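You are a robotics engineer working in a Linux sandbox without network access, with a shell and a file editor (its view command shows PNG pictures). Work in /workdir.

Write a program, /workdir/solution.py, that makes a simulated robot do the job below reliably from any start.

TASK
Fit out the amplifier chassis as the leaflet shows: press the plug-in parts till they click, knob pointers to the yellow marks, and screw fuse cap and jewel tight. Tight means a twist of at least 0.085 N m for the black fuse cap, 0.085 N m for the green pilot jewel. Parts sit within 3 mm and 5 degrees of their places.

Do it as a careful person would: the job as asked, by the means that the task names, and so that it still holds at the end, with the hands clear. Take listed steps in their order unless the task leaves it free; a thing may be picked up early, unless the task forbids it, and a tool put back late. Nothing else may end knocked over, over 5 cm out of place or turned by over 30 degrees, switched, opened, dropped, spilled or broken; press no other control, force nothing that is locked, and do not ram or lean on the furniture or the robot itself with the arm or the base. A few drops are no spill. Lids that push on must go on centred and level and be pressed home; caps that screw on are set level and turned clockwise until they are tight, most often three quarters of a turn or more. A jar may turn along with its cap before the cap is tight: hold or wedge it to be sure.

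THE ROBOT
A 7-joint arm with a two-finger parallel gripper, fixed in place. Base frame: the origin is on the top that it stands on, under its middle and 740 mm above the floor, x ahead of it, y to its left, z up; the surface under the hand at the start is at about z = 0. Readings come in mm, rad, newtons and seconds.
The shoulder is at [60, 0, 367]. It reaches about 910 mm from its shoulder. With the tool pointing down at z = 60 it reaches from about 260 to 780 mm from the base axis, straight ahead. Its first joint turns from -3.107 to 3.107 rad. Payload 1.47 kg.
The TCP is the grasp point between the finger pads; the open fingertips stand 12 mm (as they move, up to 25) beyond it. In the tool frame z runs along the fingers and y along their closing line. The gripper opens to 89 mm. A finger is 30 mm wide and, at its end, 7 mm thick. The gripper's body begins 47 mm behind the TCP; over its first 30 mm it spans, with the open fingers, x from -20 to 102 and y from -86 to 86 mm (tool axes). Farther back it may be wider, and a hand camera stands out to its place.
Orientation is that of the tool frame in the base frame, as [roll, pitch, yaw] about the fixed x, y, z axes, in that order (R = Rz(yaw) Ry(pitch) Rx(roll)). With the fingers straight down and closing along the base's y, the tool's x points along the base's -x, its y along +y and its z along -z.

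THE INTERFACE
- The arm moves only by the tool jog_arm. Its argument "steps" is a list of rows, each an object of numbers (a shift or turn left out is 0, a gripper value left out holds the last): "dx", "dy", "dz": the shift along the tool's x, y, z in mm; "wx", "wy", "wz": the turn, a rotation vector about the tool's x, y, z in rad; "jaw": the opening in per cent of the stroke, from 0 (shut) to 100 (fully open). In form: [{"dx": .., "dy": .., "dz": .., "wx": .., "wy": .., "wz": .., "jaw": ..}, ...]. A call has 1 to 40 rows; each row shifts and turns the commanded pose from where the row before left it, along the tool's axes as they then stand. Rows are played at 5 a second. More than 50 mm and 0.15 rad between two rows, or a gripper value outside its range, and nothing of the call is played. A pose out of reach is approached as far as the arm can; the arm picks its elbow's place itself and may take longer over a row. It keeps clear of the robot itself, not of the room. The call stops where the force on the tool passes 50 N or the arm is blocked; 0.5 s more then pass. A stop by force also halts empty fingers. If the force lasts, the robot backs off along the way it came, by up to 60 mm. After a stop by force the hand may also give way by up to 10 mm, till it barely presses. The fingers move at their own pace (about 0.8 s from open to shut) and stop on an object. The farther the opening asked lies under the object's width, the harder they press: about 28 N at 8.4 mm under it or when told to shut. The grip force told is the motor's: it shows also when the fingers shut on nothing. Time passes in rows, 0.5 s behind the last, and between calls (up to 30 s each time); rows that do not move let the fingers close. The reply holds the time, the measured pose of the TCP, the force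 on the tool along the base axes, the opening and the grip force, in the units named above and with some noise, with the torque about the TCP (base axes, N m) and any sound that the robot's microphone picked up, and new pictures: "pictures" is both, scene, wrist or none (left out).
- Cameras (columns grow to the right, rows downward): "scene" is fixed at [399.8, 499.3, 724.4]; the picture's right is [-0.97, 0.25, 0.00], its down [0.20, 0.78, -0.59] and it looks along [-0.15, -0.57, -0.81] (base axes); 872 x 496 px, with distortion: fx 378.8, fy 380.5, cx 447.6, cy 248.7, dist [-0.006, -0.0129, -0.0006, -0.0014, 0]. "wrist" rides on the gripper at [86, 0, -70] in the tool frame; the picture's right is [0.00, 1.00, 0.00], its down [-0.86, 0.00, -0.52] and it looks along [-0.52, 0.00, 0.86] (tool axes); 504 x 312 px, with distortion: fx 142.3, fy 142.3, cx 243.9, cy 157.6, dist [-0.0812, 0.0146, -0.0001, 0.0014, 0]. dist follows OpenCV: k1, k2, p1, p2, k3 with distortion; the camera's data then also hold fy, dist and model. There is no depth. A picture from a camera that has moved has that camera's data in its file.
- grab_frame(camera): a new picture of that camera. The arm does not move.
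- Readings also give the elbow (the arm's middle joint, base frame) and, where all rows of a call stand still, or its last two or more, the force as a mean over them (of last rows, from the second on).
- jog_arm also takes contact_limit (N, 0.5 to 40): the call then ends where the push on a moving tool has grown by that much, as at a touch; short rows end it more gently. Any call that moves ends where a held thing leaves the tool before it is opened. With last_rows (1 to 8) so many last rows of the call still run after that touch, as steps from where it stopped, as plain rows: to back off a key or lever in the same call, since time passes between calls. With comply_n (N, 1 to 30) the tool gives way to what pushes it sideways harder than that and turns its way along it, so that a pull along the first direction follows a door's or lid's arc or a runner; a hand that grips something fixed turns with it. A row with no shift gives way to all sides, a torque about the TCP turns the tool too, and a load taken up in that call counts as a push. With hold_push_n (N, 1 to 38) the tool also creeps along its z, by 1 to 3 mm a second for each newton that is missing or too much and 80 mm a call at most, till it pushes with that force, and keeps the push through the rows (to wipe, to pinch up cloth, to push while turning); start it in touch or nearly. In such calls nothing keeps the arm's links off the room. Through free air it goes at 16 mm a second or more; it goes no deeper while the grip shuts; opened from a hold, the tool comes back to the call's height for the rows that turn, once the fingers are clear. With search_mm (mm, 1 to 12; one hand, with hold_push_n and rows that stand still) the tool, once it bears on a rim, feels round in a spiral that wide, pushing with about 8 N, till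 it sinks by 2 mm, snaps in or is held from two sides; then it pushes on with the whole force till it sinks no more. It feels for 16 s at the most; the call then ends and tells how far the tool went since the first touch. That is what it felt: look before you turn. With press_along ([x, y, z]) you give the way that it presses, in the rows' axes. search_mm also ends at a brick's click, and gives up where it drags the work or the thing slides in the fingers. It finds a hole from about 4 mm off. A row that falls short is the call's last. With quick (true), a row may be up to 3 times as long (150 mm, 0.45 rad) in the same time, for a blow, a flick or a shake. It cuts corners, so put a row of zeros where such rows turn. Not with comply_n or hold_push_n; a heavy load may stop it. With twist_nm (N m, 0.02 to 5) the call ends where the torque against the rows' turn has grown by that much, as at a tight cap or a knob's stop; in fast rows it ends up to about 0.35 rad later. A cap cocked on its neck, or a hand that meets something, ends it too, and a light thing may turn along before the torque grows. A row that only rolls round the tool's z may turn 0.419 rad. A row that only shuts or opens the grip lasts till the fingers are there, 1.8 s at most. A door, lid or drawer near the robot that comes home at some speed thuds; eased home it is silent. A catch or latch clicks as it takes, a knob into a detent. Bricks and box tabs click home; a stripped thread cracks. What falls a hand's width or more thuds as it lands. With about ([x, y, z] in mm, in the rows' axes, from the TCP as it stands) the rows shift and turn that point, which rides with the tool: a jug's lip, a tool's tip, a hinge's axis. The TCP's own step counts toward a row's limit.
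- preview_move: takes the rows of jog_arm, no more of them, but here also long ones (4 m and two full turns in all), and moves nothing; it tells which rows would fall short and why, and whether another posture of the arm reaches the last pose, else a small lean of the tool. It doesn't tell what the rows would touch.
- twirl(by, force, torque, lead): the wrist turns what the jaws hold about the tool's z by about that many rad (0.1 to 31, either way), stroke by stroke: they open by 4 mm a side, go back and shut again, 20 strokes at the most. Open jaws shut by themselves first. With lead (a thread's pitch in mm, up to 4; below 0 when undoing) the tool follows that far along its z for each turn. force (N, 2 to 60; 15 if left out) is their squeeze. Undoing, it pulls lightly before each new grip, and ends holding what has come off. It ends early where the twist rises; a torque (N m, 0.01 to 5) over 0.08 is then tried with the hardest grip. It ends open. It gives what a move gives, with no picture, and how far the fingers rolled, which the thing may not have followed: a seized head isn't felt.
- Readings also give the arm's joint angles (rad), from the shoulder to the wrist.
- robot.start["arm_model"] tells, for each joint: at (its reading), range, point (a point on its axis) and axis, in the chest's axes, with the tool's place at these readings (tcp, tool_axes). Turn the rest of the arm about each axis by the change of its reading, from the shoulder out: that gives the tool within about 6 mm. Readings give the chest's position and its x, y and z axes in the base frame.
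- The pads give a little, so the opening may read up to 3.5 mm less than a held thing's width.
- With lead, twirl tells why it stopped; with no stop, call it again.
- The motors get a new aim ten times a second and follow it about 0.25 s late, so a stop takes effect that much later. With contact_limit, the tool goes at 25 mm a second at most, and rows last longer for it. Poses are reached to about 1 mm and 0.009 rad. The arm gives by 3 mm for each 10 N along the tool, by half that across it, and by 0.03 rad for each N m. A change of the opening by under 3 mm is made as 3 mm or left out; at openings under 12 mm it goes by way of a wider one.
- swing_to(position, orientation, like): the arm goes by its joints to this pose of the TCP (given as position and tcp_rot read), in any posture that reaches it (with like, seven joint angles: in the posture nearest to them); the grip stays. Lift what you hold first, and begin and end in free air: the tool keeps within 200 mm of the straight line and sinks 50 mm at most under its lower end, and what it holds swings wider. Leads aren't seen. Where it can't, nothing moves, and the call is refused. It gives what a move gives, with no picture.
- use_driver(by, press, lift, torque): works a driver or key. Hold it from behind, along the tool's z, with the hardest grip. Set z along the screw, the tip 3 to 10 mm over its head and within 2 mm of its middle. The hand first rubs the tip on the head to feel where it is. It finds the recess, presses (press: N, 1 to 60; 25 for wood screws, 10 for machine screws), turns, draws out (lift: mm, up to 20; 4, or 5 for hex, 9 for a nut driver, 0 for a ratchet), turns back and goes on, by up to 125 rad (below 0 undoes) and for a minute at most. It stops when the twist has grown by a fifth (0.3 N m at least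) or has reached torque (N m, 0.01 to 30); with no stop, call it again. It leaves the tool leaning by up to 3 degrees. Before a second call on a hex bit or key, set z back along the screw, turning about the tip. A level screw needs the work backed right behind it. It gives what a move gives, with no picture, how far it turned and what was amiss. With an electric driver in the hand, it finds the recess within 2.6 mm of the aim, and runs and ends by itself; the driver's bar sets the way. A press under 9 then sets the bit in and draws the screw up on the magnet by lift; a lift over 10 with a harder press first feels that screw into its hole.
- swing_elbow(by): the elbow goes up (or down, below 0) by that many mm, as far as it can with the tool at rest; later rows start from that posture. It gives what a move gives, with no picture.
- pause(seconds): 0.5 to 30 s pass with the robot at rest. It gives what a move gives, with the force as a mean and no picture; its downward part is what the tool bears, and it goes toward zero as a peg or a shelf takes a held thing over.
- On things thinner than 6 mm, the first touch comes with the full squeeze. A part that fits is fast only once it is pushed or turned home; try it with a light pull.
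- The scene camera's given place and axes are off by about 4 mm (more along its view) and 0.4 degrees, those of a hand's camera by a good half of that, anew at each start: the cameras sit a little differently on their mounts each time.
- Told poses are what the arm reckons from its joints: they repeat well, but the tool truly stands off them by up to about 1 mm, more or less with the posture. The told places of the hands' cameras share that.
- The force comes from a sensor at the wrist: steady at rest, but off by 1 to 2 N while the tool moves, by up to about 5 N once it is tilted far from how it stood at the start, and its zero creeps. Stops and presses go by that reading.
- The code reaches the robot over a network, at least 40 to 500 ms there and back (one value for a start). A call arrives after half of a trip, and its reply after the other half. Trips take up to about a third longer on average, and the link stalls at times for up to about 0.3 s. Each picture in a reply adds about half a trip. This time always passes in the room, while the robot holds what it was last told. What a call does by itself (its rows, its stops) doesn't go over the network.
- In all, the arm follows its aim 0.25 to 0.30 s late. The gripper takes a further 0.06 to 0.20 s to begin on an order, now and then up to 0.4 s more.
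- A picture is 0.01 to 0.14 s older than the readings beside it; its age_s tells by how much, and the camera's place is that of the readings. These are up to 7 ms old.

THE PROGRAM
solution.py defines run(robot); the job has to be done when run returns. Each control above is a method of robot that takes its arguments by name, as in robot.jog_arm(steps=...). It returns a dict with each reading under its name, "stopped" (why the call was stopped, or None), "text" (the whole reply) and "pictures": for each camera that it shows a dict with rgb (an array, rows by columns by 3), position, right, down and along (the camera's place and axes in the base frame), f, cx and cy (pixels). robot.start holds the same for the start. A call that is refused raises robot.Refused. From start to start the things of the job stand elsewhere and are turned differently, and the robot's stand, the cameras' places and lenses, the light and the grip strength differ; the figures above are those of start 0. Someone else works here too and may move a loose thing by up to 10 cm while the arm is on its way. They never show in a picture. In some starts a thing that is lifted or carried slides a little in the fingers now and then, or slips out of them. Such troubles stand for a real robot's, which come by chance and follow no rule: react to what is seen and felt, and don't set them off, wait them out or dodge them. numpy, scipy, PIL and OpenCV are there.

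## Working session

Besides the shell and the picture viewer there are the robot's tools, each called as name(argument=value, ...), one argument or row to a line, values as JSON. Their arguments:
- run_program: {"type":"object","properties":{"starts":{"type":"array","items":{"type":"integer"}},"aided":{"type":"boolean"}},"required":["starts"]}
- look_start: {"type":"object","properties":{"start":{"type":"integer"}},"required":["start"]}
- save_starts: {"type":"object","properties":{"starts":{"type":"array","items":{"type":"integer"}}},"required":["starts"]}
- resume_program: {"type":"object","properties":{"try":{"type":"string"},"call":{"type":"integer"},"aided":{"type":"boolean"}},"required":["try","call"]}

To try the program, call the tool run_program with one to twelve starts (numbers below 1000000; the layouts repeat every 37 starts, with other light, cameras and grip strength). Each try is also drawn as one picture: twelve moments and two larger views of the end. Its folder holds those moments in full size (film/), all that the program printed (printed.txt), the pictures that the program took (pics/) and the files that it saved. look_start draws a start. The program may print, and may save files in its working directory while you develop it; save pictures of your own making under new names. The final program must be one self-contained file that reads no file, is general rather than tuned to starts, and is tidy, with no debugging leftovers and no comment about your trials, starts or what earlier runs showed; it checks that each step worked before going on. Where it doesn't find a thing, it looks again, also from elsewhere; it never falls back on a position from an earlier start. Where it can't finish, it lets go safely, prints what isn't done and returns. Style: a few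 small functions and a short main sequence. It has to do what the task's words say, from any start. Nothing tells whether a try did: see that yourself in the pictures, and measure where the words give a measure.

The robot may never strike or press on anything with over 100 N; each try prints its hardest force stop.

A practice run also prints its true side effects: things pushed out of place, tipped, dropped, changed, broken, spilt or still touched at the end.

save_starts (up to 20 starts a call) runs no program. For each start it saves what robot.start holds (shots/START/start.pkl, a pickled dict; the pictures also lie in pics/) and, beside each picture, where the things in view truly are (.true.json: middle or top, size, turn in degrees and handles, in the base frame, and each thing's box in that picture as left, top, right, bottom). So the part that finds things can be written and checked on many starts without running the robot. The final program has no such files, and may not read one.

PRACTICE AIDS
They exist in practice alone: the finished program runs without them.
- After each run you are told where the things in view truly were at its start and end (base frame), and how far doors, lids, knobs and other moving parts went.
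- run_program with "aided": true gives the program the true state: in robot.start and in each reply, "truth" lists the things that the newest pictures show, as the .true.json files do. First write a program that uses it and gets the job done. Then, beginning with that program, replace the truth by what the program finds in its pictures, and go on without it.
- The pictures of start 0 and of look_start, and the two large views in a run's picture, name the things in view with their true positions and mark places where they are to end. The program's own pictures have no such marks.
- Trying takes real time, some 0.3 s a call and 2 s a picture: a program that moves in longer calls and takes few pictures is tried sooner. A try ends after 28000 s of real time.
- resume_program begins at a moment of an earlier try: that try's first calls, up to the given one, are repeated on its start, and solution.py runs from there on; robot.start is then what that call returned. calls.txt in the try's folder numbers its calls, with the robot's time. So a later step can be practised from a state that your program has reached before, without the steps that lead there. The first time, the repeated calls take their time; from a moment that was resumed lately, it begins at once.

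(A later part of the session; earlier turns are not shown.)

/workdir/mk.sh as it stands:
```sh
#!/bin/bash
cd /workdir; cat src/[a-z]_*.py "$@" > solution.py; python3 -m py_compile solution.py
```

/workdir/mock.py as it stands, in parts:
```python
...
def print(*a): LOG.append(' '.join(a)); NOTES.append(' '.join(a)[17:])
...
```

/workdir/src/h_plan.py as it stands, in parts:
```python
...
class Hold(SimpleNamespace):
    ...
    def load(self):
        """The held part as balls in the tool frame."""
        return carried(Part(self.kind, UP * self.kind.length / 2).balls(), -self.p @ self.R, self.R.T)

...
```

run_program(
  starts=[257,222,223,224,225,226,227,228,229,230,231,232],
)

```text
start 257: the program ran to its end; ended at 3610 s after 1918 calls; force stops 1, the hardest at 50 N; side effects: none; picture: runs/043_start257/film.png
truly, at the start (base frame, mm): amplifier chassis middle [237.0, 71.0, 51.0], turned -86.0 degrees; blue filter capacitor middle [240.0, -234.0, 49.0], turned -169.0 degrees; blue filter capacitor middle [300.0, -363.0, 31.0], turned -51.0 degrees; white cartridge fuse middle [147.0, -173.0, 21.0], turned -90.0 degrees; black-based output valve middle [332.0, -173.0, 53.0], turned -90.0 degrees; black-based output valve middle [332.0, -230.0, 53.0], turned -90.0 degrees; brown-based rectifier valve middle [332.0, -287.0, 56.0], turned -90.0 degrees; preamp valve middle [407.0, 498.0, 11.0], turned -22.0 degrees; screening can middle [440.0, 449.0, 14.0], turned -167.0 degrees; preamp valve middle [268.0, 390.0, 41.0], turned -90.0 degrees; screening can middle [332.0, 390.0, 50.0], turned -90.0 degrees; preamp valve middle [268.0, 333.0, 41.0], turned -90.0 degrees; screening can middle [312.0, 339.0, 32.0], turned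 133.0 degrees; cream pointer knob middle [207.0, 447.0, 28.0], turned -55.0 degrees; cream pointer knob middle [70.0, 288.0, 10.0], turned -159.0 degrees; cream pointer knob middle [89.0, 428.0, 10.0], turned -43.0 degrees
truly, at the end (base frame, mm): amplifier chassis middle [237.0, 71.0, 51.0], turned -86.0 degrees; blue filter capacitor middle [238.0, -16.0, 83.0], turned 91.0 degrees; black-based output valve middle [297.0, 143.0, 100.0], turned -25.0 degrees; black-based output valve middle [301.0, 79.0, 100.0], turned 109.0 degrees; brown-based rectifier valve middle [306.0, 12.0, 103.0], turned 109.0 degrees; screening can middle [231.0, 116.0, 84.0], turned -76.0 degrees; screening can middle [224.0, 226.0, 84.0], turned -84.0 degrees; screening can middle [228.0, 171.0, 84.0], turned 159.0 degrees; cream pointer knob middle [161.0, 166.0, 65.0], turned -85.0 degrees; cream pointer knob middle [157.0, 221.0, 65.0], turned -84.0 degrees; cream pointer knob middle [164.0, 111.0, 65.0], turned -85.0 degrees; black fuse cap middle [176.0, -85.0, 75.0], turned 99.0 degrees; green pilot jewel middle [173.0, -18.0, 72.0], turned 17.0 degrees; small valve block middle [240.0, 390.0, 9.0], turned -90.0 degrees; napkin middle [532.0, 462.0, 18.0], its own corners [[556.0, 571.0, 1.0], [512.0, 489.0, 2.0], [496.0, 330.0, 1.0], [584.0, 439.0, 1.0]], 26% lying open
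Trouble with the knob: the fingers met something at the knob.
Trouble with the knob: the fingers met something at the knob.
Trouble with the knob: there is no room to turn the knob.
Trouble with the knob: there is no room to turn the knob.
Trouble with the knob: there is no room to turn the knob.
Trouble with the knob: there is no room to turn the knob.
Trouble with the knob: there is no room to turn the knob.
Trouble with the knob: there is no room to turn the knob.
Trouble with the knob: there is no room to turn the knob.
Trouble with the knob: there is no room to turn the knob.
Not done: knob

start 222: the program ran to its end; ended at 4332 s after 2010 calls; force stops 1, the hardest at 50 N; side effects: none; picture: runs/043_start222/film.png
truly, at the start (base frame, mm): amplifier chassis middle [365.0, 27.0, 51.0], turned -136.0 degrees; blue filter capacitor middle [212.0, -226.0, 49.0], turned -74.0 degrees; blue filter capacitor middle [137.0, -250.0, 49.0], turned 139.0 degrees; black-based output valve middle [289.0, -251.0, 53.0], turned -135.0 degrees; black-based output valve middle [249.0, -291.0, 53.0], turned -135.0 degrees; brown-based rectifier valve middle [113.0, -371.0, 18.0], turned 167.0 degrees; preamp valve middle [833.0, 123.0, 11.0], turned -180.0 degrees; screening can middle [786.0, 172.0, 14.0], turned -55.0 degrees; preamp valve middle [642.0, 192.0, 41.0], turned -135.0 degrees; screening can middle [667.0, 164.0, 32.0], turned 175.0 degrees; preamp valve middle [602.0, 152.0, 41.0], turned -135.0 degrees; screening can middle [651.0, 89.0, 32.0], turned -162.0 degrees; cream pointer knob middle [639.0, 276.0, 28.0], turned -100.0 degrees; cream pointer knob middle [543.0, 174.0, 28.0], turned 95.0 degrees; cream pointer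 knob middle [556.0, 401.0, 10.0], turned -133.0 degrees; cream pointer knob middle [516.0, 308.0, 12.0], turned 41.0 degrees
truly, at the end (base frame, mm): amplifier chassis middle [365.0, 27.0, 51.0], turned -136.0 degrees; blue filter capacitor middle [347.0, 15.0, 83.0], turned 10.0 degrees; blue filter capacitor middle [300.0, -30.0, 83.0], turned -141.0 degrees; black-based output valve middle [412.0, -17.0, 100.0], turned -86.0 degrees; black-based output valve middle [459.0, 28.0, 100.0], turned -57.0 degrees; brown-based rectifier valve middle [364.0, -64.0, 103.0], turned -73.0 degrees; screening can middle [435.0, 99.0, 84.0], turned 90.0 degrees; screening can middle [395.0, 60.0, 84.0], turned -153.0 degrees; screening can middle [474.0, 137.0, 84.0], turned 74.0 degrees; cream pointer knob middle [388.0, 147.0, 65.0], turned -134.0 degrees; cream pointer knob middle [427.0, 185.0, 65.0], turned -134.0 degrees; cream pointer knob middle [309.0, 70.0, 65.0], turned -135.0 degrees; cream pointer knob middle [349.0, 108.0, 65.0], turned -137.0 degrees; red link plug middle [248.0, -71.0, 66.0], turned -70.0 degrees; black fuse cap middle [206.0, -28.0, 75.0], turned 33.0 degrees; green pilot jewel middle [256.0, 18.0, 72.0], turned -31.0 degrees
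Trouble with the knob: the knob is not where it was seen.
Trouble with the knob: the knob is not where it was seen.
Trouble with the knob: the knob is not where it was seen.
The chassis is fitted out.

start 223: the program ran to its end; ended at 3151 s after 1470 calls; force stops 0; side effects: none; picture: runs/043_start223/film.png
truly, at the start (base frame, mm): amplifier chassis middle [258.0, 82.0, 51.0], turned -93.0 degrees; blue filter capacitor middle [318.0, -173.0, 49.0], turned -90.0 degrees; blue filter capacitor middle [399.0, -357.0, 31.0], turned -90.0 degrees; white cartridge fuse middle [197.0, -173.0, 21.0], turned -90.0 degrees; black-based output valve middle [382.0, -173.0, 53.0], turned -90.0 degrees; black-based output valve middle [382.0, -230.0, 53.0], turned -90.0 degrees; brown-based rectifier valve middle [297.0, -400.0, 18.0], turned -113.0 degrees; preamp valve middle [464.0, 467.0, 10.0], turned 57.0 degrees; screening can middle [440.0, 422.0, 14.0], turned 167.0 degrees; preamp valve middle [318.0, 390.0, 41.0], turned -90.0 degrees; screening can middle [382.0, 390.0, 50.0], turned -90.0 degrees; preamp valve middle [318.0, 333.0, 41.0], turned -90.0 degrees; screening can middle [382.0, 333.0, 50.0], turned -90.0 degrees; cream pointer knob middle [257.0, 447.0, 28.0], turned -55.0 degrees; cream pointer knob middle [276.0, 310.0, 28.0], turned -82.0 degrees; cream pointer knob middle [130.0, 374.0, 10.0], turned 134.0 degrees
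truly, at the end (base frame, mm): amplifier chassis middle [258.0, 82.0, 51.0], turned -93.0 degrees; blue filter capacitor middle [251.0, 60.0, 83.0], turned -145.0 degrees; blue filter capacitor middle [248.0, -5.0, 83.0], turned 95.0 degrees; black-based output valve middle [325.0, 146.0, 100.0], turned -26.0 degrees; black-based output valve middle [322.0, 81.0, 100.0], turned -41.0 degrees; brown-based rectifier valve middle [318.0, 14.0, 103.0], turned -6.0 degrees; screening can middle [257.0, 127.0, 84.0], turned -153.0 degrees; screening can middle [260.0, 182.0, 84.0], turned -87.0 degrees; screening can middle [263.0, 237.0, 84.0], turned -27.0 degrees; cream pointer knob middle [190.0, 131.0, 65.0], turned -93.0 degrees; cream pointer knob middle [193.0, 186.0, 65.0], turned -92.0 degrees; cream pointer knob middle [196.0, 240.0, 65.0], turned -94.0 degrees; cream pointer knob middle [187.0, 76.0, 65.0], turned -95.0 degrees; red link plug middle [237.0, -69.0, 66.0], turned -56.0 degrees; black fuse cap middle [177.0, -66.0, 75.0], turned 90.0 degrees; green pilot jewel middle [183.0, 1.0, 72.0], turned 59.0 degrees
Trouble with the rectifier valve: the fingers met something at the rectifier valve.
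Trouble with the rectifier valve: the fingers met something at the rectifier valve.
Trouble with the fuse cap: the fingers met something at the fuse cap.
Trouble with the knob: the knob has moved.
The chassis is fitted out.

start 224: the program ran to its end; ended at 2685 s after 1381 calls; force stops 0; side effects: none; picture: runs/043_start224/film.png
truly, at the start (base frame, mm): amplifier chassis middle [318.0, -64.0, 51.0], turned -135.0 degrees; blue filter capacitor middle [189.0, -261.0, 49.0], turned 54.0 degrees; blue filter capacitor middle [95.0, -461.0, 31.0], turned 17.0 degrees; black-based output valve middle [218.0, -322.0, 53.0], turned -135.0 degrees; black-based output valve middle [178.0, -362.0, 53.0], turned -135.0 degrees; brown-based rectifier valve middle [-5.0, -405.0, 18.0], turned -24.0 degrees; preamp valve middle [755.0, 109.0, 11.0], turned -94.0 degrees; screening can middle [657.0, 144.0, 32.0], turned 108.0 degrees; preamp valve middle [571.0, 122.0, 41.0], turned -135.0 degrees; screening can middle [614.0, 103.0, 32.0], turned 94.0 degrees; preamp valve middle [496.0, 52.0, 11.0], turned 133.0 degrees; screening can middle [553.0, 5.0, 28.0], turned -151.0 degrees; cream pointer knob middle [569.0, 205.0, 28.0], turned -100.0 degrees; cream pointer knob middle [488.0, 124.0, 28.0], turned -155.0 degrees; cream pointer knob middle [499.0, 231.0, 28.0], turned -29.0 degrees; cream pointer knob middle [399.0, 206.0, 10.0], turned -25.0 degrees
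truly, at the end (base frame, mm): amplifier chassis middle [318.0, -63.0, 51.0], turned -135.0 degrees; blue filter capacitor middle [299.0, -76.0, 83.0], turned 74.0 degrees; blue filter capacitor middle [253.0, -121.0, 83.0], turned -149.0 degrees; black-based output valve middle [412.0, -61.0, 100.0], turned -116.0 degrees; black-based output valve middle [366.0, -107.0, 100.0], turned -93.0 degrees; brown-based rectifier valve middle [318.0, -154.0, 103.0], turned -125.0 degrees; screening can middle [426.0, 48.0, 84.0], turned 138.0 degrees; screening can middle [387.0, 9.0, 84.0], turned 103.0 degrees; screening can middle [348.0, -30.0, 84.0], turned -142.0 degrees; cream pointer knob middle [301.0, 18.0, 65.0], turned -135.0 degrees; cream pointer knob middle [262.0, -21.0, 65.0], turned -137.0 degrees; cream pointer knob middle [339.0, 57.0, 65.0], turned -137.0 degrees; cream pointer knob middle [378.0, 96.0, 65.0], turned -136.0 degrees; red link plug middle [202.0, -162.0, 66.0], turned -147.0 degrees; black fuse cap middle [160.0, -120.0, 75.0], turned -73.0 degrees; green pilot jewel middle [209.0, -74.0, 72.0], turned -62.0 degrees
The chassis is fitted out.

start 225: the program ran to its end; ended at 2478 s after 1263 calls; force stops 0; side effects: none; picture: runs/043_start225/film.png
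truly, at the start (base frame, mm): amplifier chassis middle [346.0, -110.0, 51.0], turned -133.0 degrees; blue filter capacitor middle [174.0, -263.0, 49.0], turned -97.0 degrees; blue filter capacitor middle [78.0, -451.0, 31.0], turned -57.0 degrees; black-based output valve middle [218.0, -322.0, 53.0], turned -135.0 degrees; black-based output valve middle [178.0, -362.0, 53.0], turned -135.0 degrees; brown-based rectifier valve middle [138.0, -402.0, 56.0], turned -135.0 degrees; preamp valve middle [612.0, 162.0, 41.0], turned -135.0 degrees; screening can middle [675.0, 174.0, 14.0], turned 65.0 degrees; preamp valve middle [571.0, 122.0, 41.0], turned -135.0 degrees; screening can middle [601.0, 88.0, 32.0], turned 6.0 degrees; preamp valve middle [531.0, 81.0, 41.0], turned -135.0 degrees; screening can middle [576.0, 36.0, 50.0], turned -135.0 degrees; cream pointer knob middle [569.0, 205.0, 28.0], turned -100.0 degrees; cream pointer knob middle [488.0, 124.0, 28.0], turned -155.0 degrees; cream pointer knob middle [530.0, 309.0, 10.0], turned 97.0 degrees; cream pointer knob middle [397.0, 240.0, 10.0], turned -10.0 degrees
truly, at the end (base frame, mm): amplifier chassis middle [345.0, -109.0, 51.0], turned -134.0 degrees; blue filter capacitor middle [282.0, -169.0, 83.0], turned -76.0 degrees; blue filter capacitor middle [326.0, -121.0, 83.0], turned 22.0 degrees; black-based output valve middle [272.0, -365.0, 16.0], turned -16.0 degrees; black-based output valve middle [439.0, -104.0, 100.0], turned -42.0 degrees; brown-based rectifier valve middle [348.0, -199.0, 103.0], turned -117.0 degrees; screening can middle [412.0, -34.0, 84.0], turned -66.0 degrees; screening can middle [374.0, -74.0, 84.0], turned -146.0 degrees; screening can middle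 [450.0, 6.0, 84.0], turned -109.0 degrees; cream pointer knob middle [326.0, -28.0, 65.0], turned -132.0 degrees; cream pointer knob middle [288.0, -68.0, 65.0], turned -132.0 degrees; cream pointer knob middle [364.0, 12.0, 65.0], turned -133.0 degrees; cream pointer knob middle [401.0, 52.0, 65.0], turned -130.0 degrees; red link plug middle [232.0, -211.0, 66.0], turned -131.0 degrees; black fuse cap middle [189.0, -169.0, 75.0], turned 86.0 degrees; green pilot jewel middle [236.0, -122.0, 72.0], turned -73.0 degrees
Trouble with the knob: the knob has moved.
The chassis is fitted out.

start 226: the program ran to its end; ended at 3507 s after 1410 calls; force stops 0; side effects: none; picture: runs/043_start226/film.png
truly, at the start (base frame, mm): amplifier chassis middle [270.0, 280.0, 51.0], turned -90.0 degrees; blue filter capacitor middle [325.0, 39.0, 49.0], turned 28.0 degrees; blue filter capacitor middle [384.0, -170.0, 31.0], turned -90.0 degrees; white cartridge fuse middle [197.0, 27.0, 21.0], turned -90.0 degrees; black-based output valve middle [413.0, 103.0, 16.0], turned -78.0 degrees; black-based output valve middle [382.0, -30.0, 53.0], turned -90.0 degrees; brown-based rectifier valve middle [382.0, -87.0, 56.0], turned -90.0 degrees; preamp valve middle [431.0, 585.0, 11.0], turned 90.0 degrees; screening can middle [431.0, 716.0, 14.0], turned 11.0 degrees; preamp valve middle [331.0, 487.0, 11.0], turned -16.0 degrees; screening can middle [382.0, 590.0, 50.0], turned -90.0 degrees; preamp valve middle [318.0, 533.0, 41.0], turned -90.0 degrees; screening can middle [382.0, 533.0, 50.0], turned -90.0 degrees; cream pointer knob middle [257.0, 647.0, 28.0], turned -55.0 degrees; cream pointer knob middle [225.0, 508.0, 28.0], turned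 -161.0 degrees; cream pointer knob middle [142.0, 645.0, 10.0], turned -121.0 degrees
truly, at the end (base frame, mm): amplifier chassis middle [270.0, 280.0, 51.0], turned -90.0 degrees; blue filter capacitor middle [265.0, 257.0, 83.0], turned -149.0 degrees; blue filter capacitor middle [265.0, 192.0, 83.0], turned -24.0 degrees; black-based output valve middle [334.0, 283.0, 100.0], turned 169.0 degrees; black-based output valve middle [334.0, 348.0, 100.0], turned -26.0 degrees; brown-based rectifier valve middle [334.0, 216.0, 103.0], turned 4.0 degrees; screening can middle [267.0, 325.0, 84.0], turned -5.0 degrees; screening can middle [267.0, 380.0, 84.0], turned 109.0 degrees; screening can middle [267.0, 435.0, 84.0], turned -71.0 degrees; cream pointer knob middle [200.0, 380.0, 65.0], turned -90.0 degrees; cream pointer knob middle [200.0, 325.0, 65.0], turned -89.0 degrees; cream pointer knob middle [200.0, 435.0, 65.0], turned -90.0 degrees; cream pointer knob middle [200.0, 270.0, 65.0], turned -90.0 degrees; red link plug middle [258.0, 128.0, 66.0], turned -56.0 degrees; black fuse cap middle [198.0, 128.0, 75.0], turned -80.0 degrees; green pilot jewel middle [200.0, 195.0, 72.0], turned 110.0 degrees
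Trouble with the output valve: the output valve has moved.
The chassis is fitted out.

start 227: the program ran to its end; ended at 2838 s after 1470 calls; force stops 0; side effects: none; picture: runs/043_start227/film.png
truly, at the start (base frame, mm): amplifier chassis middle [270.0, 180.0, 51.0], turned -90.0 degrees; blue filter capacitor middle [332.0, -125.0, 49.0], turned 143.0 degrees; blue filter capacitor middle [251.0, -200.0, 49.0], turned 61.0 degrees; white cartridge fuse middle [197.0, -73.0, 21.0], turned -90.0 degrees; black-based output valve middle [413.0, 1.0, 16.0], turned -67.0 degrees; black-based output valve middle [382.0, -130.0, 53.0], turned -90.0 degrees; brown-based rectifier valve middle [399.0, -243.0, 18.0], turned -121.0 degrees; preamp valve middle [454.0, 506.0, 11.0], turned -147.0 degrees; screening can middle [449.0, 610.0, 14.0], turned 41.0 degrees; preamp valve middle [318.0, 490.0, 41.0], turned -90.0 degrees; screening can middle [382.0, 490.0, 50.0], turned -90.0 degrees; preamp valve middle [347.0, 390.0, 11.0], turned -11.0 degrees; screening can middle [403.0, 408.0, 32.0], turned 73.0 degrees; cream pointer knob middle [257.0, 547.0, 28.0], turned -55.0 degrees; cream pointer knob middle [244.0, 422.0, 28.0], turned 104.0 degrees; cream pointer knob middle [114.0, 550.0, 12.0], turned -10.0 degrees
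truly, at the end (base frame, mm): amplifier chassis middle [270.0, 180.0, 51.0], turned -90.0 degrees; blue filter capacitor middle [265.0, 158.0, 83.0], turned -152.0 degrees; blue filter capacitor middle [265.0, 93.0, 83.0], turned 124.0 degrees; black-based output valve middle [334.0, 183.0, 100.0], turned -57.0 degrees; black-based output valve middle [334.0, 248.0, 100.0], turned 124.0 degrees; brown-based rectifier valve middle [334.0, 116.0, 103.0], turned -76.0 degrees; screening can middle [267.0, 225.0, 84.0], turned -30.0 degrees; screening can middle [267.0, 335.0, 84.0], turned -69.0 degrees; screening can middle [267.0, 280.0, 84.0], turned -10.0 degrees; cream pointer knob middle [200.0, 225.0, 65.0], turned -90.0 degrees; cream pointer knob middle [200.0, 280.0, 65.0], turned -88.0 degrees; cream pointer knob middle [200.0, 170.0, 65.0], turned -89.0 degrees; cream pointer knob middle [200.0, 335.0, 65.0], turned -91.0 degrees; red link plug middle [258.0, 28.0, 66.0], turned -56.0 degrees; black fuse cap middle [198.0, 28.0, 75.0], turned -3.0 degrees; green pilot jewel middle [200.0, 95.0, 72.0], turned 144.0 degrees
The chassis is fitted out.

start 228: the program ran to its end; ended at 2800 s after 1272 calls; force stops 0; side effects: none; picture: runs/043_start228/film.png
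truly, at the start (base frame, mm): amplifier chassis middle [312.0, 175.0, 51.0], turned -87.0 degrees; blue filter capacitor middle [308.0, -56.0, 49.0], turned -33.0 degrees; blue filter capacitor middle [240.0, -281.0, 31.0], turned 150.0 degrees; white cartridge fuse middle [197.0, -73.0, 21.0], turned -90.0 degrees; black-based output valve middle [382.0, -73.0, 53.0], turned -90.0 degrees; black-based output valve middle [382.0, -130.0, 53.0], turned -90.0 degrees; brown-based rectifier valve middle [320.0, -272.0, 18.0], turned -113.0 degrees; preamp valve middle [449.0, 465.0, 11.0], turned 29.0 degrees; screening can middle [476.0, 641.0, 14.0], turned 26.0 degrees; preamp valve middle [318.0, 490.0, 41.0], turned -90.0 degrees; screening can middle [382.0, 490.0, 50.0], turned -90.0 degrees; preamp valve middle [318.0, 433.0, 41.0], turned -90.0 degrees; screening can middle [382.0, 433.0, 50.0], turned -90.0 degrees; cream pointer knob middle [257.0, 547.0, 28.0], turned -55.0 degrees; cream pointer knob middle [215.0, 489.0, 28.0], turned -47.0 degrees; cream pointer knob middle [125.0, 554.0, 10.0], turned -72.0 degrees
truly, at the end (base frame, mm): amplifier chassis middle [312.0, 175.0, 51.0], turned -87.0 degrees; blue filter capacitor middle [308.0, 153.0, 83.0], turned 32.0 degrees; blue filter capacitor middle [310.0, 88.0, 83.0], turned -146.0 degrees; black-based output valve middle [372.0, 246.0, 100.0], turned 19.0 degrees; black-based output valve middle [375.0, 181.0, 100.0], turned -26.0 degrees; brown-based rectifier valve middle [378.0, 114.0, 103.0], turned 148.0 degrees; screening can middle [306.0, 220.0, 84.0], turned 160.0 degrees; screening can middle [304.0, 275.0, 84.0], turned -163.0 degrees; screening can middle [301.0, 330.0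, 84.0], turned -57.0 degrees; cream pointer knob middle [237.0, 272.0, 65.0], turned -89.0 degrees; cream pointer knob middle [242.0, 162.0, 65.0], turned -88.0 degrees; cream pointer knob middle [234.0, 327.0, 65.0], turned -89.0 degrees; cream pointer knob middle [240.0, 217.0, 65.0], turned -87.0 degrees; red link plug middle [307.0, 23.0, 66.0], turned -86.0 degrees; black fuse cap middle [247.0, 20.0, 75.0], turned 115.0 degrees; green pilot jewel middle [246.0, 87.0, 72.0], turned -24.0 degrees
Trouble with the knob: the knob has moved.
The chassis is fitted out.

start 229: the program ran to its end; ended at 2578 s after 1295 calls; force stops 0; side effects: none; picture: runs/043_start229/film.png
truly, at the start (base frame, mm): amplifier chassis middle [270.0, 280.0, 51.0], turned -90.0 degrees; blue filter capacitor middle [396.0, 35.0, 49.0], turned 96.0 degrees; blue filter capacitor middle [327.0, -134.0, 31.0], turned 169.0 degrees; white cartridge fuse middle [197.0, 27.0, 21.0], turned -90.0 degrees; black-based output valve middle [413.0, 88.0, 16.0], turned 128.0 degrees; black-based output valve middle [382.0, -30.0, 53.0], turned -90.0 degrees; brown-based rectifier valve middle [394.0, -196.0, 18.0], turned -121.0 degrees; preamp valve middle [329.0, 726.0, 11.0], turned 150.0 degrees; screening can middle [390.0, 733.0, 14.0], turned -65.0 degrees; preamp valve middle [318.0, 590.0, 41.0], turned -90.0 degrees; screening can middle [382.0, 590.0, 50.0], turned -90.0 degrees; preamp valve middle [318.0, 533.0, 41.0], turned -90.0 degrees; screening can middle [382.0, 533.0, 50.0], turned -90.0 degrees; cream pointer knob middle [257.0, 647.0, 28.0], turned -55.0 degrees; cream pointer knob middle [257.0, 533.0, 28.0], turned -110.0 degrees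; cream pointer knob middle [139.0, 637.0, 10.0], turned -7.0 degrees
truly, at the end (base frame, mm): amplifier chassis middle [270.0, 280.0, 51.0], turned -90.0 degrees; blue filter capacitor middle [265.0, 193.0, 83.0], turned 159.0 degrees; blue filter capacitor middle [265.0, 258.0, 83.0], turned 52.0 degrees; black-based output valve middle [334.0, 283.0, 100.0], turned -12.0 degrees; black-based output valve middle [334.0, 348.0, 100.0], turned 110.0 degrees; brown-based rectifier valve middle [334.0, 216.0, 103.0], turned -33.0 degrees; screening can middle [267.0, 325.0, 84.0], turned 139.0 degrees; screening can middle [267.0, 380.0, 84.0], turned 108.0 degrees; screening can middle [267.0, 435.0, 84.0], turned -62.0 degrees; cream pointer knob middle [200.0, 325.0, 65.0], turned -89.0 degrees; cream pointer knob middle [200.0, 380.0, 65.0], turned -92.0 degrees; cream pointer knob middle [200.0, 435.0, 65.0], turned -90.0 degrees; cream pointer knob middle [200.0, 270.0, 65.0], turned -91.0 degrees; black fuse cap middle [198.0, 128.0, 75.0], turned -70.0 degrees; green pilot jewel middle [200.0, 195.0, 72.0], turned -46.0 degrees; large valve block middle [290.0, -30.0, 9.0], turned -90.0 degrees
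The chassis is fitted out.

start 230: the program ran to its end; ended at 2661 s after 1275 calls; force stops 0; side effects: none; picture: runs/043_start230/film.png
truly, at the start (base frame, mm): amplifier chassis middle [292.0, 72.0, 51.0], turned -95.0 degrees; blue filter capacitor middle [314.0, -221.0, 49.0], turned 134.0 degrees; blue filter capacitor middle [257.0, -362.0, 31.0], turned 42.0 degrees; white cartridge fuse middle [197.0, -173.0, 21.0], turned -90.0 degrees; black-based output valve middle [382.0, -173.0, 53.0], turned -90.0 degrees; black-based output valve middle [382.0, -230.0, 53.0], turned -90.0 degrees; brown-based rectifier valve middle [393.0, -353.0, 18.0], turned -103.0 degrees; preamp valve middle [342.0, 494.0, 11.0], turned -12.0 degrees; screening can middle [464.0, 395.0, 14.0], turned -31.0 degrees; preamp valve middle [318.0, 390.0, 41.0], turned -90.0 degrees; screening can middle [382.0, 390.0, 50.0], turned -90.0 degrees; preamp valve middle [318.0, 333.0, 41.0], turned -90.0 degrees; screening can middle [382.0, 333.0, 50.0], turned -90.0 degrees; cream pointer knob middle [257.0, 447.0, 28.0], turned -55.0 degrees; cream pointer knob middle [253.0, 309.0, 28.0], turned -73.0 degrees; cream pointer knob middle [115.0, 404.0, 10.0], turned 175.0 degrees
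truly, at the end (base frame, mm): amplifier chassis middle [292.0, 72.0, 51.0], turned -95.0 degrees; blue filter capacitor middle [284.0, 50.0, 83.0], turned -41.0 degrees; blue filter capacitor middle [279.0, -14.0, 83.0], turned -13.0 degrees; black-based output valve middle [362.0, 134.0, 100.0], turned -71.0 degrees; black-based output valve middle [356.0, 69.0, 100.0], turned -41.0 degrees; brown-based rectifier valve middle [350.0, 2.0, 103.0], turned -77.0 degrees; screening can middle [293.0, 117.0, 84.0], turned 23.0 degrees; screening can middle [298.0, 172.0, 84.0], turned -86.0 degrees; screening can middle [303.0, 226.0, 84.0], turned -88.0 degrees; cream pointer knob middle [236.0, 232.0, 65.0], turned -97.0 degrees; cream pointer knob middle [226.0, 123.0, 65.0], turned -95.0 degrees; cream pointer knob middle [231.0, 177.0, 65.0], turned -96.0 degrees; cream pointer knob middle [221.0, 68.0, 65.0], turned -97.0 degrees; red link plug middle [266.0, -79.0, 66.0], turned -70.0 degrees; black fuse cap middle [207.0, -73.0, 75.0], turned 177.0 degrees; green pilot jewel middle [214.0, -7.0, 72.0], turned -157.0 degrees
The chassis is fitted out.

start 231: the program ran to its end; ended at 2878 s after 1421 calls; force stops 0; side effects: none; picture: runs/043_start231/film.png
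truly, at the start (base frame, mm): amplifier chassis middle [270.0, 180.0, 51.0], turned -90.0 degrees; blue filter capacitor middle [335.0, -149.0, 49.0], turned 90.0 degrees; blue filter capacitor middle [388.0, -258.0, 31.0], turned -41.0 degrees; white cartridge fuse middle [197.0, -73.0, 21.0], turned -90.0 degrees; black-based output valve middle [382.0, -73.0, 53.0], turned -90.0 degrees; black-based output valve middle [382.0, -130.0, 53.0], turned -90.0 degrees; brown-based rectifier valve middle [285.0, -278.0, 18.0], turned -95.0 degrees; preamp valve middle [413.0, 612.0, 11.0], turned 31.0 degrees; screening can middle [465.0, 542.0, 14.0], turned 0.0 degrees; preamp valve middle [318.0, 490.0, 41.0], turned -90.0 degrees; screening can middle [334.0, 386.0, 14.0], turned -90.0 degrees; preamp valve middle [400.0, 379.0, 11.0], turned -140.0 degrees; screening can middle [391.0, 449.0, 32.0], turned -163.0 degrees; cream pointer knob middle [257.0, 547.0, 28.0], turned -55.0 degrees; cream pointer knob middle [171.0, 412.0, 28.0], turned 97.0 degrees; cream pointer knob middle [115.0, 566.0, 10.0], turned -13.0 degrees
truly, at the end (base frame, mm): amplifier chassis middle [270.0, 180.0, 51.0], turned -90.0 degrees; blue filter capacitor middle [265.0, 157.0, 83.0], turned 155.0 degrees; blue filter capacitor middle [265.0, 92.0, 83.0], turned 114.0 degrees; black-based output valve middle [334.0, 248.0, 100.0], turned -42.0 degrees; black-based output valve middle [334.0, 183.0, 100.0], turned -10.0 degrees; brown-based rectifier valve middle [334.0, 116.0, 103.0], turned -52.0 degrees; screening can middle [267.0, 280.0, 84.0], turned 112.0 degrees; screening can middle [267.0, 225.0, 84.0], turned -159.0 degrees; screening can middle [267.0, 335.0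, 84.0], turned -42.0 degrees; cream pointer knob middle [200.0, 170.0, 65.0], turned -89.0 degrees; cream pointer knob middle [200.0, 225.0, 65.0], turned -89.0 degrees; cream pointer knob middle [200.0, 280.0, 65.0], turned -90.0 degrees; cream pointer knob middle [200.0, 335.0, 65.0], turned -91.0 degrees; red link plug middle [258.0, 28.0, 66.0], turned -71.0 degrees; black fuse cap middle [198.0, 28.0, 75.0], turned 65.0 degrees; green pilot jewel middle [200.0, 95.0, 72.0], turned 9.0 degrees
Trouble with the capacitor: the arm stopped in row 8: the held thing left the tool; the commanded pose is now the measured one.
The chassis is fitted out.

start 232: the program ran to its end; ended at 1845 s after 858 calls; force stops 0; side effects: none; picture: runs/043_start232/film.png
truly, at the start (base frame, mm): amplifier chassis middle [245.0, 175.0, 51.0], turned -95.0 degrees; blue filter capacitor middle [307.0, -126.0, 49.0], turned 53.0 degrees; blue filter capacitor middle [409.0, -252.0, 31.0], turned 121.0 degrees; white cartridge fuse middle [197.0, -73.0, 21.0], turned -90.0 degrees; black-based output valve middle [382.0, -73.0, 53.0], turned -90.0 degrees; black-based output valve middle [382.0, -130.0, 53.0], turned -90.0 degrees; brown-based rectifier valve middle [272.0, -298.0, 18.0], turned -19.0 degrees; preamp valve middle [443.0, 605.0, 11.0], turned 31.0 degrees; screening can middle [385.0, 631.0, 14.0], turned 32.0 degrees; preamp valve middle [318.0, 490.0, 41.0], turned -90.0 degrees; screening can middle [382.0, 490.0, 50.0], turned -90.0 degrees; preamp valve middle [318.0, 433.0, 41.0], turned -90.0 degrees; screening can middle [422.0, 391.0, 14.0], turned -48.0 degrees; cream pointer knob middle [257.0, 547.0, 28.0], turned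 -55.0 degrees; cream pointer knob middle [177.0, 408.0, 28.0], turned -30.0 degrees; cream pointer knob middle [101.0, 444.0, 10.0], turned -49.0 degrees
truly, at the end (base frame, mm): amplifier chassis middle [245.0, 175.0, 51.0], turned -95.0 degrees; blue filter capacitor middle [238.0, 153.0, 83.0], turned -135.0 degrees; blue filter capacitor middle [232.0, 89.0, 83.0], turned -173.0 degrees; black-based output valve middle [314.0, 238.0, 100.0], turned -26.0 degrees; black-based output valve middle [309.0, 173.0, 100.0], turned -26.0 degrees; brown-based rectifier valve middle [303.0, 106.0, 103.0], turned -158.0 degrees; screening can middle [246.0, 220.0, 84.0], turned -130.0 degrees; screening can middle [255.0, 330.0, 84.0], turned -119.0 degrees; screening can middle [250.0, 275.0, 84.0], turned -53.0 degrees; cream pointer knob middle [257.0, 547.0, 28.0], turned -55.0 degrees; cream pointer knob middle [177.0, 408.0, 28.0], turned -30.0 degrees; cream pointer knob middle [101.0, 444.0, 10.0], turned -49.0 degrees; cream pointer knob middle [215.0, 629.0, 12.0], turned -92.0 degrees; red link plug middle [220.0, 25.0, 66.0], turned 4.0 degrees; black fuse cap middle [160.0, 30.0, 78.0], turned -7.0 degrees; pilot bulb middle [197.0, -130.0, 18.0], turned -90.0 degrees
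Trouble with the fuse cap: there is no room to turn the fuse cap.
Trouble with the fuse cap: there is no room to turn the fuse cap.
Trouble with the fuse cap: there is no room to turn the fuse cap.
Trouble with the fuse cap: there is no room to turn the fuse cap.
Trouble with the fuse cap: there is no room to turn the fuse cap.
Trouble with the fuse cap: there is no room to turn the fuse cap.
Trouble with the fuse cap: there is no room to turn the fuse cap.
Trouble with the fuse cap: there is no room to turn the fuse cap.
Trouble with the fuse cap: there is no room to turn the fuse cap.
Trouble with the fuse cap: there is no room to turn the fuse cap.
Not done: fuse cap, pilot bulb, jewel, knob, knob, knob, knob
```

```bash
cd /workdir; ls runs/043_start225 runs/043_start225/film; ls runs/043_start225/pics | wc -l; head -c 1500 runs/043_start225/calls.txt; cp runs/043_start225/film.png v/a.png
```

```text
runs/043_start225:
calls.txt
film
film.png
pics
printed.txt
solution.py

runs/043_start225/film:
00_0s.png
01_47s.png
02_113s.png
03_235s.png
04_365s.png
05_575s.png
06_807s.png
07_1005s.png
08_1236s.png
09_1690s.png
10_2082s.png
11_2478s.png
302
1 0.9 s jog_arm
2 3.2 s swing_to
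3 4.7 s swing_to
4 4.8 s grab_frame
5 7.8 s swing_to
6 7.9 s grab_frame
7 11.3 s swing_to
8 12.9 s swing_to
9 12.9 s grab_frame
10 14.8 s swing_to
11 17.5 s swing_to
12 19.9 s swing_to
13 19.9 s grab_frame
14 21.8 s swing_to
15 23.7 s swing_to
16 25.1 s swing_to
17 26.8 s swing_to
18 28.3 s swing_to
19 28.4 s grab_frame
20 30.5 s swing_to
21 32.0 s swing_to
22 32.0 s grab_frame
23 33.9 s swing_to
24 35.5 s swing_to
25 35.6 s grab_frame
26 37.0 s swing_to
27 37.1 s grab_frame
28 39.0 s swing_to
29 39.1 s grab_frame
30 40.6 s swing_to
31 41.9 s swing_to
32 41.9 s grab_frame
33 44.9 s swing_to
34 44.9 s grab_frame
35 47.0 s swing_to
36 48.7 s swing_to
37 50.5 s swing_to
38 51.6 s swing_to
39 51.7 s grab_frame
40 54.3 s swing_to
41 56.7 s swing_to
42 56.8 s grab_frame
43 58.2 s swing_to
44 59.3 s swing_to
45 59.4 s grab_frame
46 61.8 s swing_to
47 61.8 s grab_frame
48 64.1 s swing_to
49 65.1 s swing_to
50 65.3 s grab_frame
51 68.2 s swing_to
52 69.9 s swing_to
53 70.0 s grab_frame
54 88.5 s jog_arm
55 90.9 s swing_to
56 93.0 s swing_to
57 93.1 s grab_frame
58 96.0 s swing_to
59 97.7 s swing_to
60 97.7 s grab_frame
61 101.3 s jog_arm
62 104.1 s swing_to
63 105.2 s swing_to
64 106.8 s jog_arm
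65 106.9 s grab_frame
66 108.9 s jog_arm
67 111.5 s jog_arm
68 112.8 s jog_arm
69 115.0 s jog_arm
70 116.7 s jog_arm
71 119.5 s swing_to
72 121.5 s jog_arm
73 121.6 s grab_frame
74 122.8 s jog_arm
75 128.1 s jog_arm
76 129.3 s jog_arm
77 130.5 s jog_arm
78 131.
```

View /workdir/runs/043_start225/film.png

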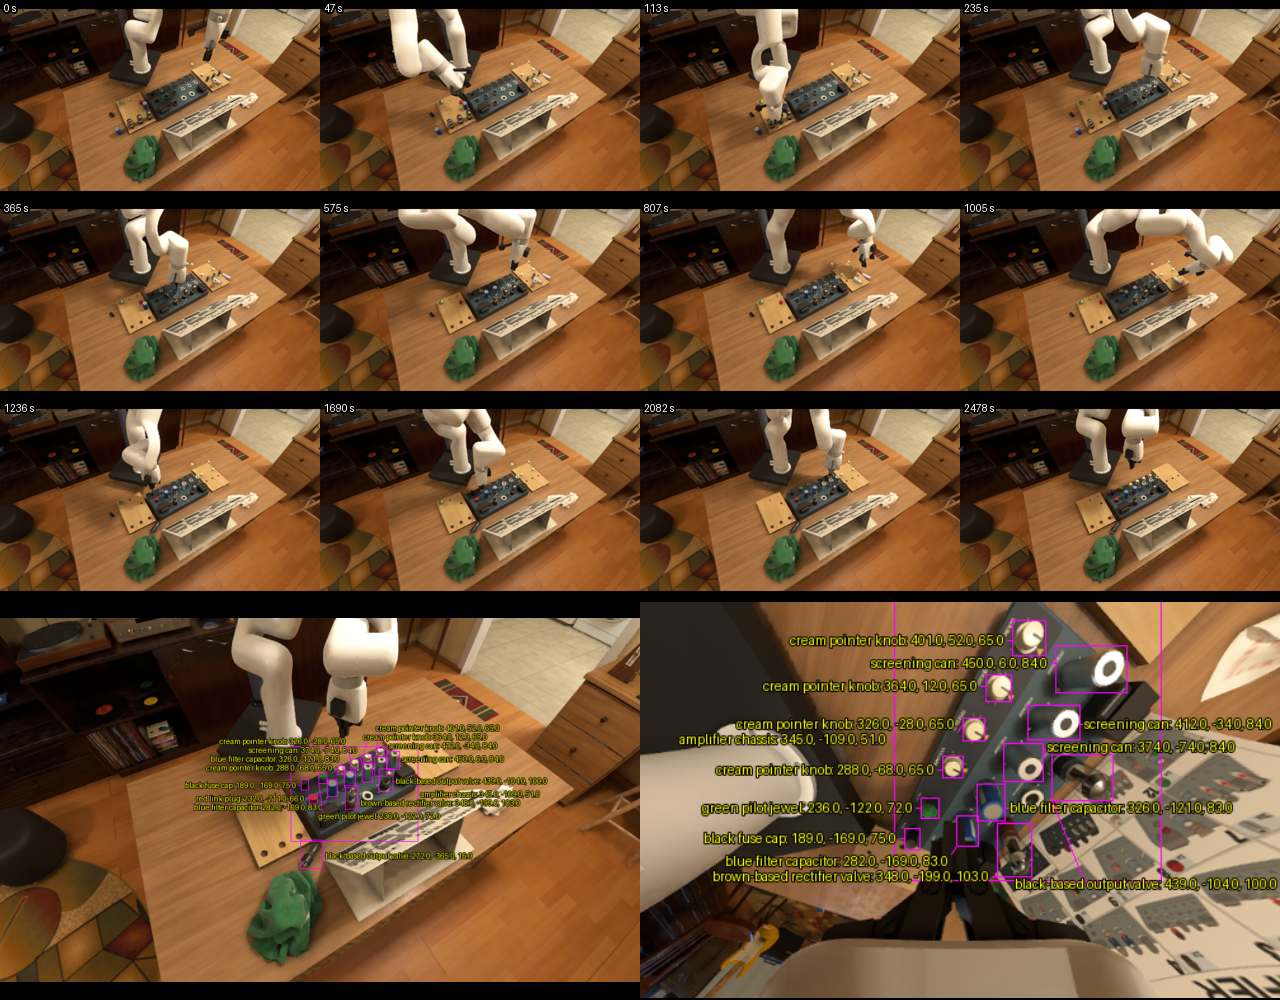

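```bash
cd /workdir; export OMP_NUM_THREADS=1; ls runs/043_start225/pics | head -8; cat runs/043_start225/pics/$(ls runs/043_start225/pics | grep json | sed -n 5p) | head -c 900; echo; python3 - <<'E'
import cv2,glob,numpy as np
F=sorted(glob.glob('runs/043_start225/film/*.png'))
ims=[cv2.imread(f) for f in F]; print(ims[0].shape)
h,w=ims[0].shape[:2]
c=[cv2.resize(i[int(.25*h):int(.72*h),int(.36*w):int(.78*w)],None,fx=1.4,fy=1.4,interpolation=cv2.INTER_CUBIC) for i in ims[3:]]
cv2.imwrite('v/a.png',np.vstack([np.hstack(c[i:i+3]) for i in (0,3,6)]))
E
```

```text
000_scene.json
000_scene.png
000_wrist.json
000_wrist.png
004_wrist.json
004_wrist.png
007_wrist.json
007_wrist.png
{"position": [399.1, 22.2, 235.5], "right": [0.8425, 0.4897, -0.2245], "down": [0.5259, -0.6569, 0.5402], "along": [0.1171, -0.5733, -0.811], "f": 142.3, "cx": 243.9, "cy": 157.6, "fy": 142.3, "dist": [-0.0812, 0.0146, -0.0001, 0.0014, 0], "model": "radial", "age_s": 0.017}
(400, 640, 3)
```

View /workdir/v/a.png

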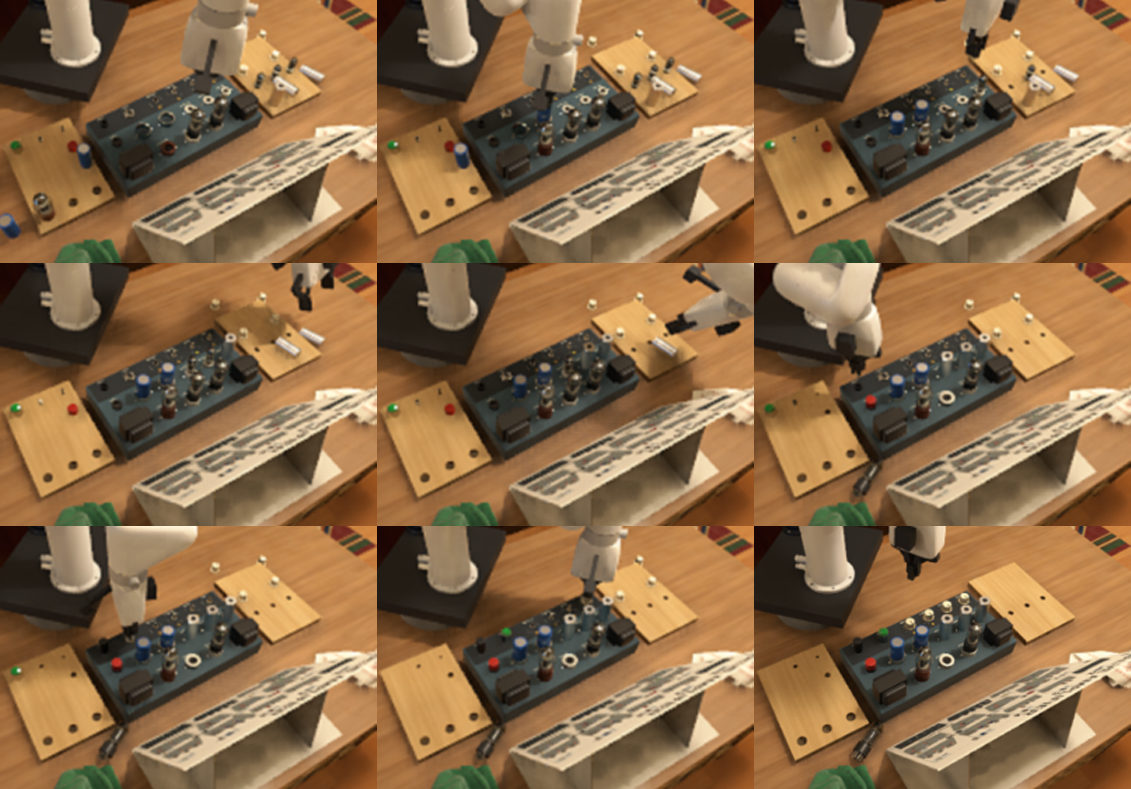

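```bash
cd /workdir; export OMP_NUM_THREADS=1; cat > pp.py <<'E'
# pp.py run t0 t1 : sheet of the wrist pictures between two robot times, plus the calls
import sys,glob,json,cv2,numpy as np
d='runs/'+sys.argv[1].replace('_','_start'); t0,t1=map(float,sys.argv[2:4])
C=[l.split() for l in open(d+'/calls.txt')]; G=[c for c in C if c[3]=='grab_frame']
P=sorted(glob.glob(d+'/pics/*_wrist.png'),key=lambda f:int(f.split('/')[-1].split('_')[0]))[1:]
print(len(G),len(P))
print(' '.join(f"{c[0]}:{c[3][0]}{float(c[1]):.0f}" for c in C if t0<=float(c[1])<=t1))
ims=[]
for c,f in zip(G,P):
    if t0<=float(c[1])<=t1:
        im=cv2.imread(f); cv2.putText(im,f'{c[0]} {c[1]}s',(4,300),0,.7,(0,255,255),2); ims.append(im); print(c[0],c[1],json.load(open(f[:-3]+'json'))['position'])
n=int(sys.argv[4]) if len(sys.argv)>4 else 3
ims+=[0*ims[0]]*(-len(ims)%n)
cv2.imwrite('v/a.png',np.vstack([np.hstack(ims[i:i+n]) for i in range(0,len(ims),n)]))
E
python3 pp.py 043_225 1000 1190
```

```text
149 149
499:j1001 500:s1004 501:j1005 502:g1005 503:j1009 504:j1012 505:j1013 506:j1016 507:j1018 508:s1022 509:s1024 510:j1029 511:j1038 512:j1039 513:j1042 514:j1044 515:j1045 516:s1048 517:s1049 518:g1049 519:s1051 520:s1053 521:g1053 522:j1057 523:s1058 524:j1060 525:g1060 526:j1064 527:j1066 528:j1067 529:j1071 530:j1072 531:s1075 532:j1077 533:g1077 534:j1078 535:j1084 536:j1090 537:j1091 538:j1092 539:j1093 540:j1097 541:j1098 542:j1100 543:s1101 544:j1102 545:j1111 546:j1112 547:j1113 548:j1114 549:j1116 550:j1117 551:j1118 552:j1120 553:j1121 554:j1124 555:j1125 556:j1127 557:s1131 558:s1132 559:g1132 560:s1135 561:s1136 562:g1137 563:j1140 564:s1143 565:s1145 566:j1147 567:g1147 568:j1149 569:j1151 570:j1153 571:j1155 572:j1157 573:s1158 574:j1160 575:g1160 576:j1161 577:j1167 578:j1168 579:j1170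 580:j1171 581:j1172 582:j1173 583:j1174 584:j1176 585:j1177 586:j1179 587:j1181 588:j1184 589:s1184 590:j1186
502 1005.4 [591.8, 108.2, 235.0]
518 1049.1 [182.6, -497.8, 191.3]
521 1052.9 [-104.3, -452.3, 191.0]
525 1060.2 [-45.3, -491.3, 212.6]
533 1076.7 [375.7, -157.3, 263.7]
559 1132.1 [259.5, -169.8, 183.0]
562 1136.6 [-2.1, -293.3, 182.9]
567 1146.7 [46.6, -246.8, 160.2]
575 1160.2 [150.2, -230.6, 203.3]
```

View /workdir/v/a.png

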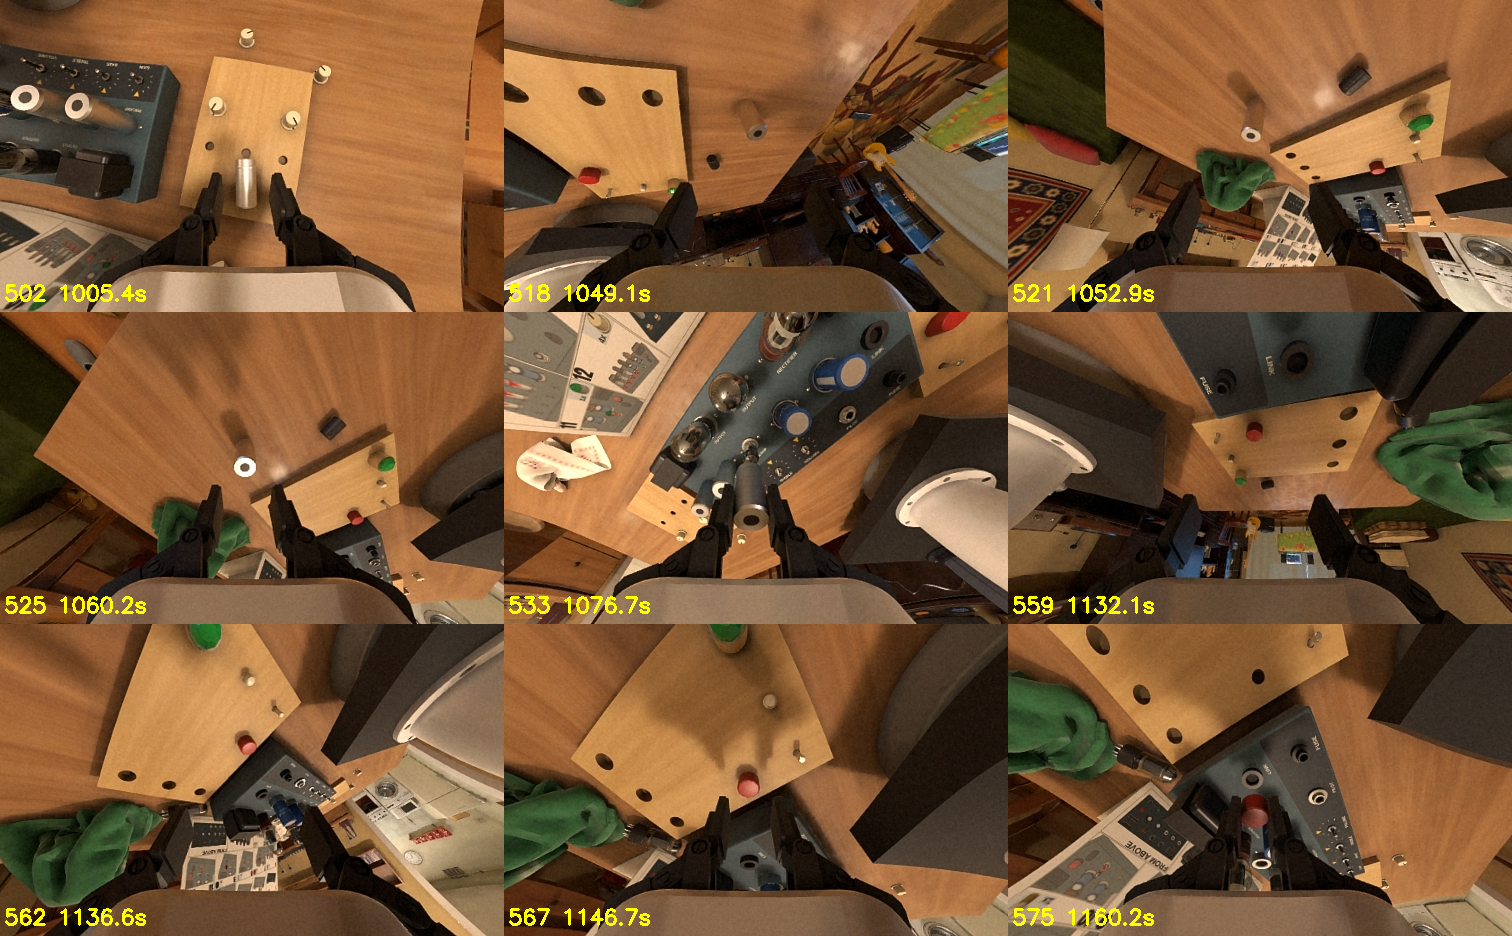

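```bash
cd /workdir; cp solution.py old/solution_043.py; cat > cfg.py <<'E'
_MINUTES=25
def _setup(job):
    job.seats_all=job.seats
    fit=job.fit
    def f(seat):
        if job.seats.index(seat)>={225:12,232:14}[_S]: return False
        return fit(seat)
    job.fit=f
ATTEMPTS=2
E
./mk.sh spy.py
```

```text
(no output)
```

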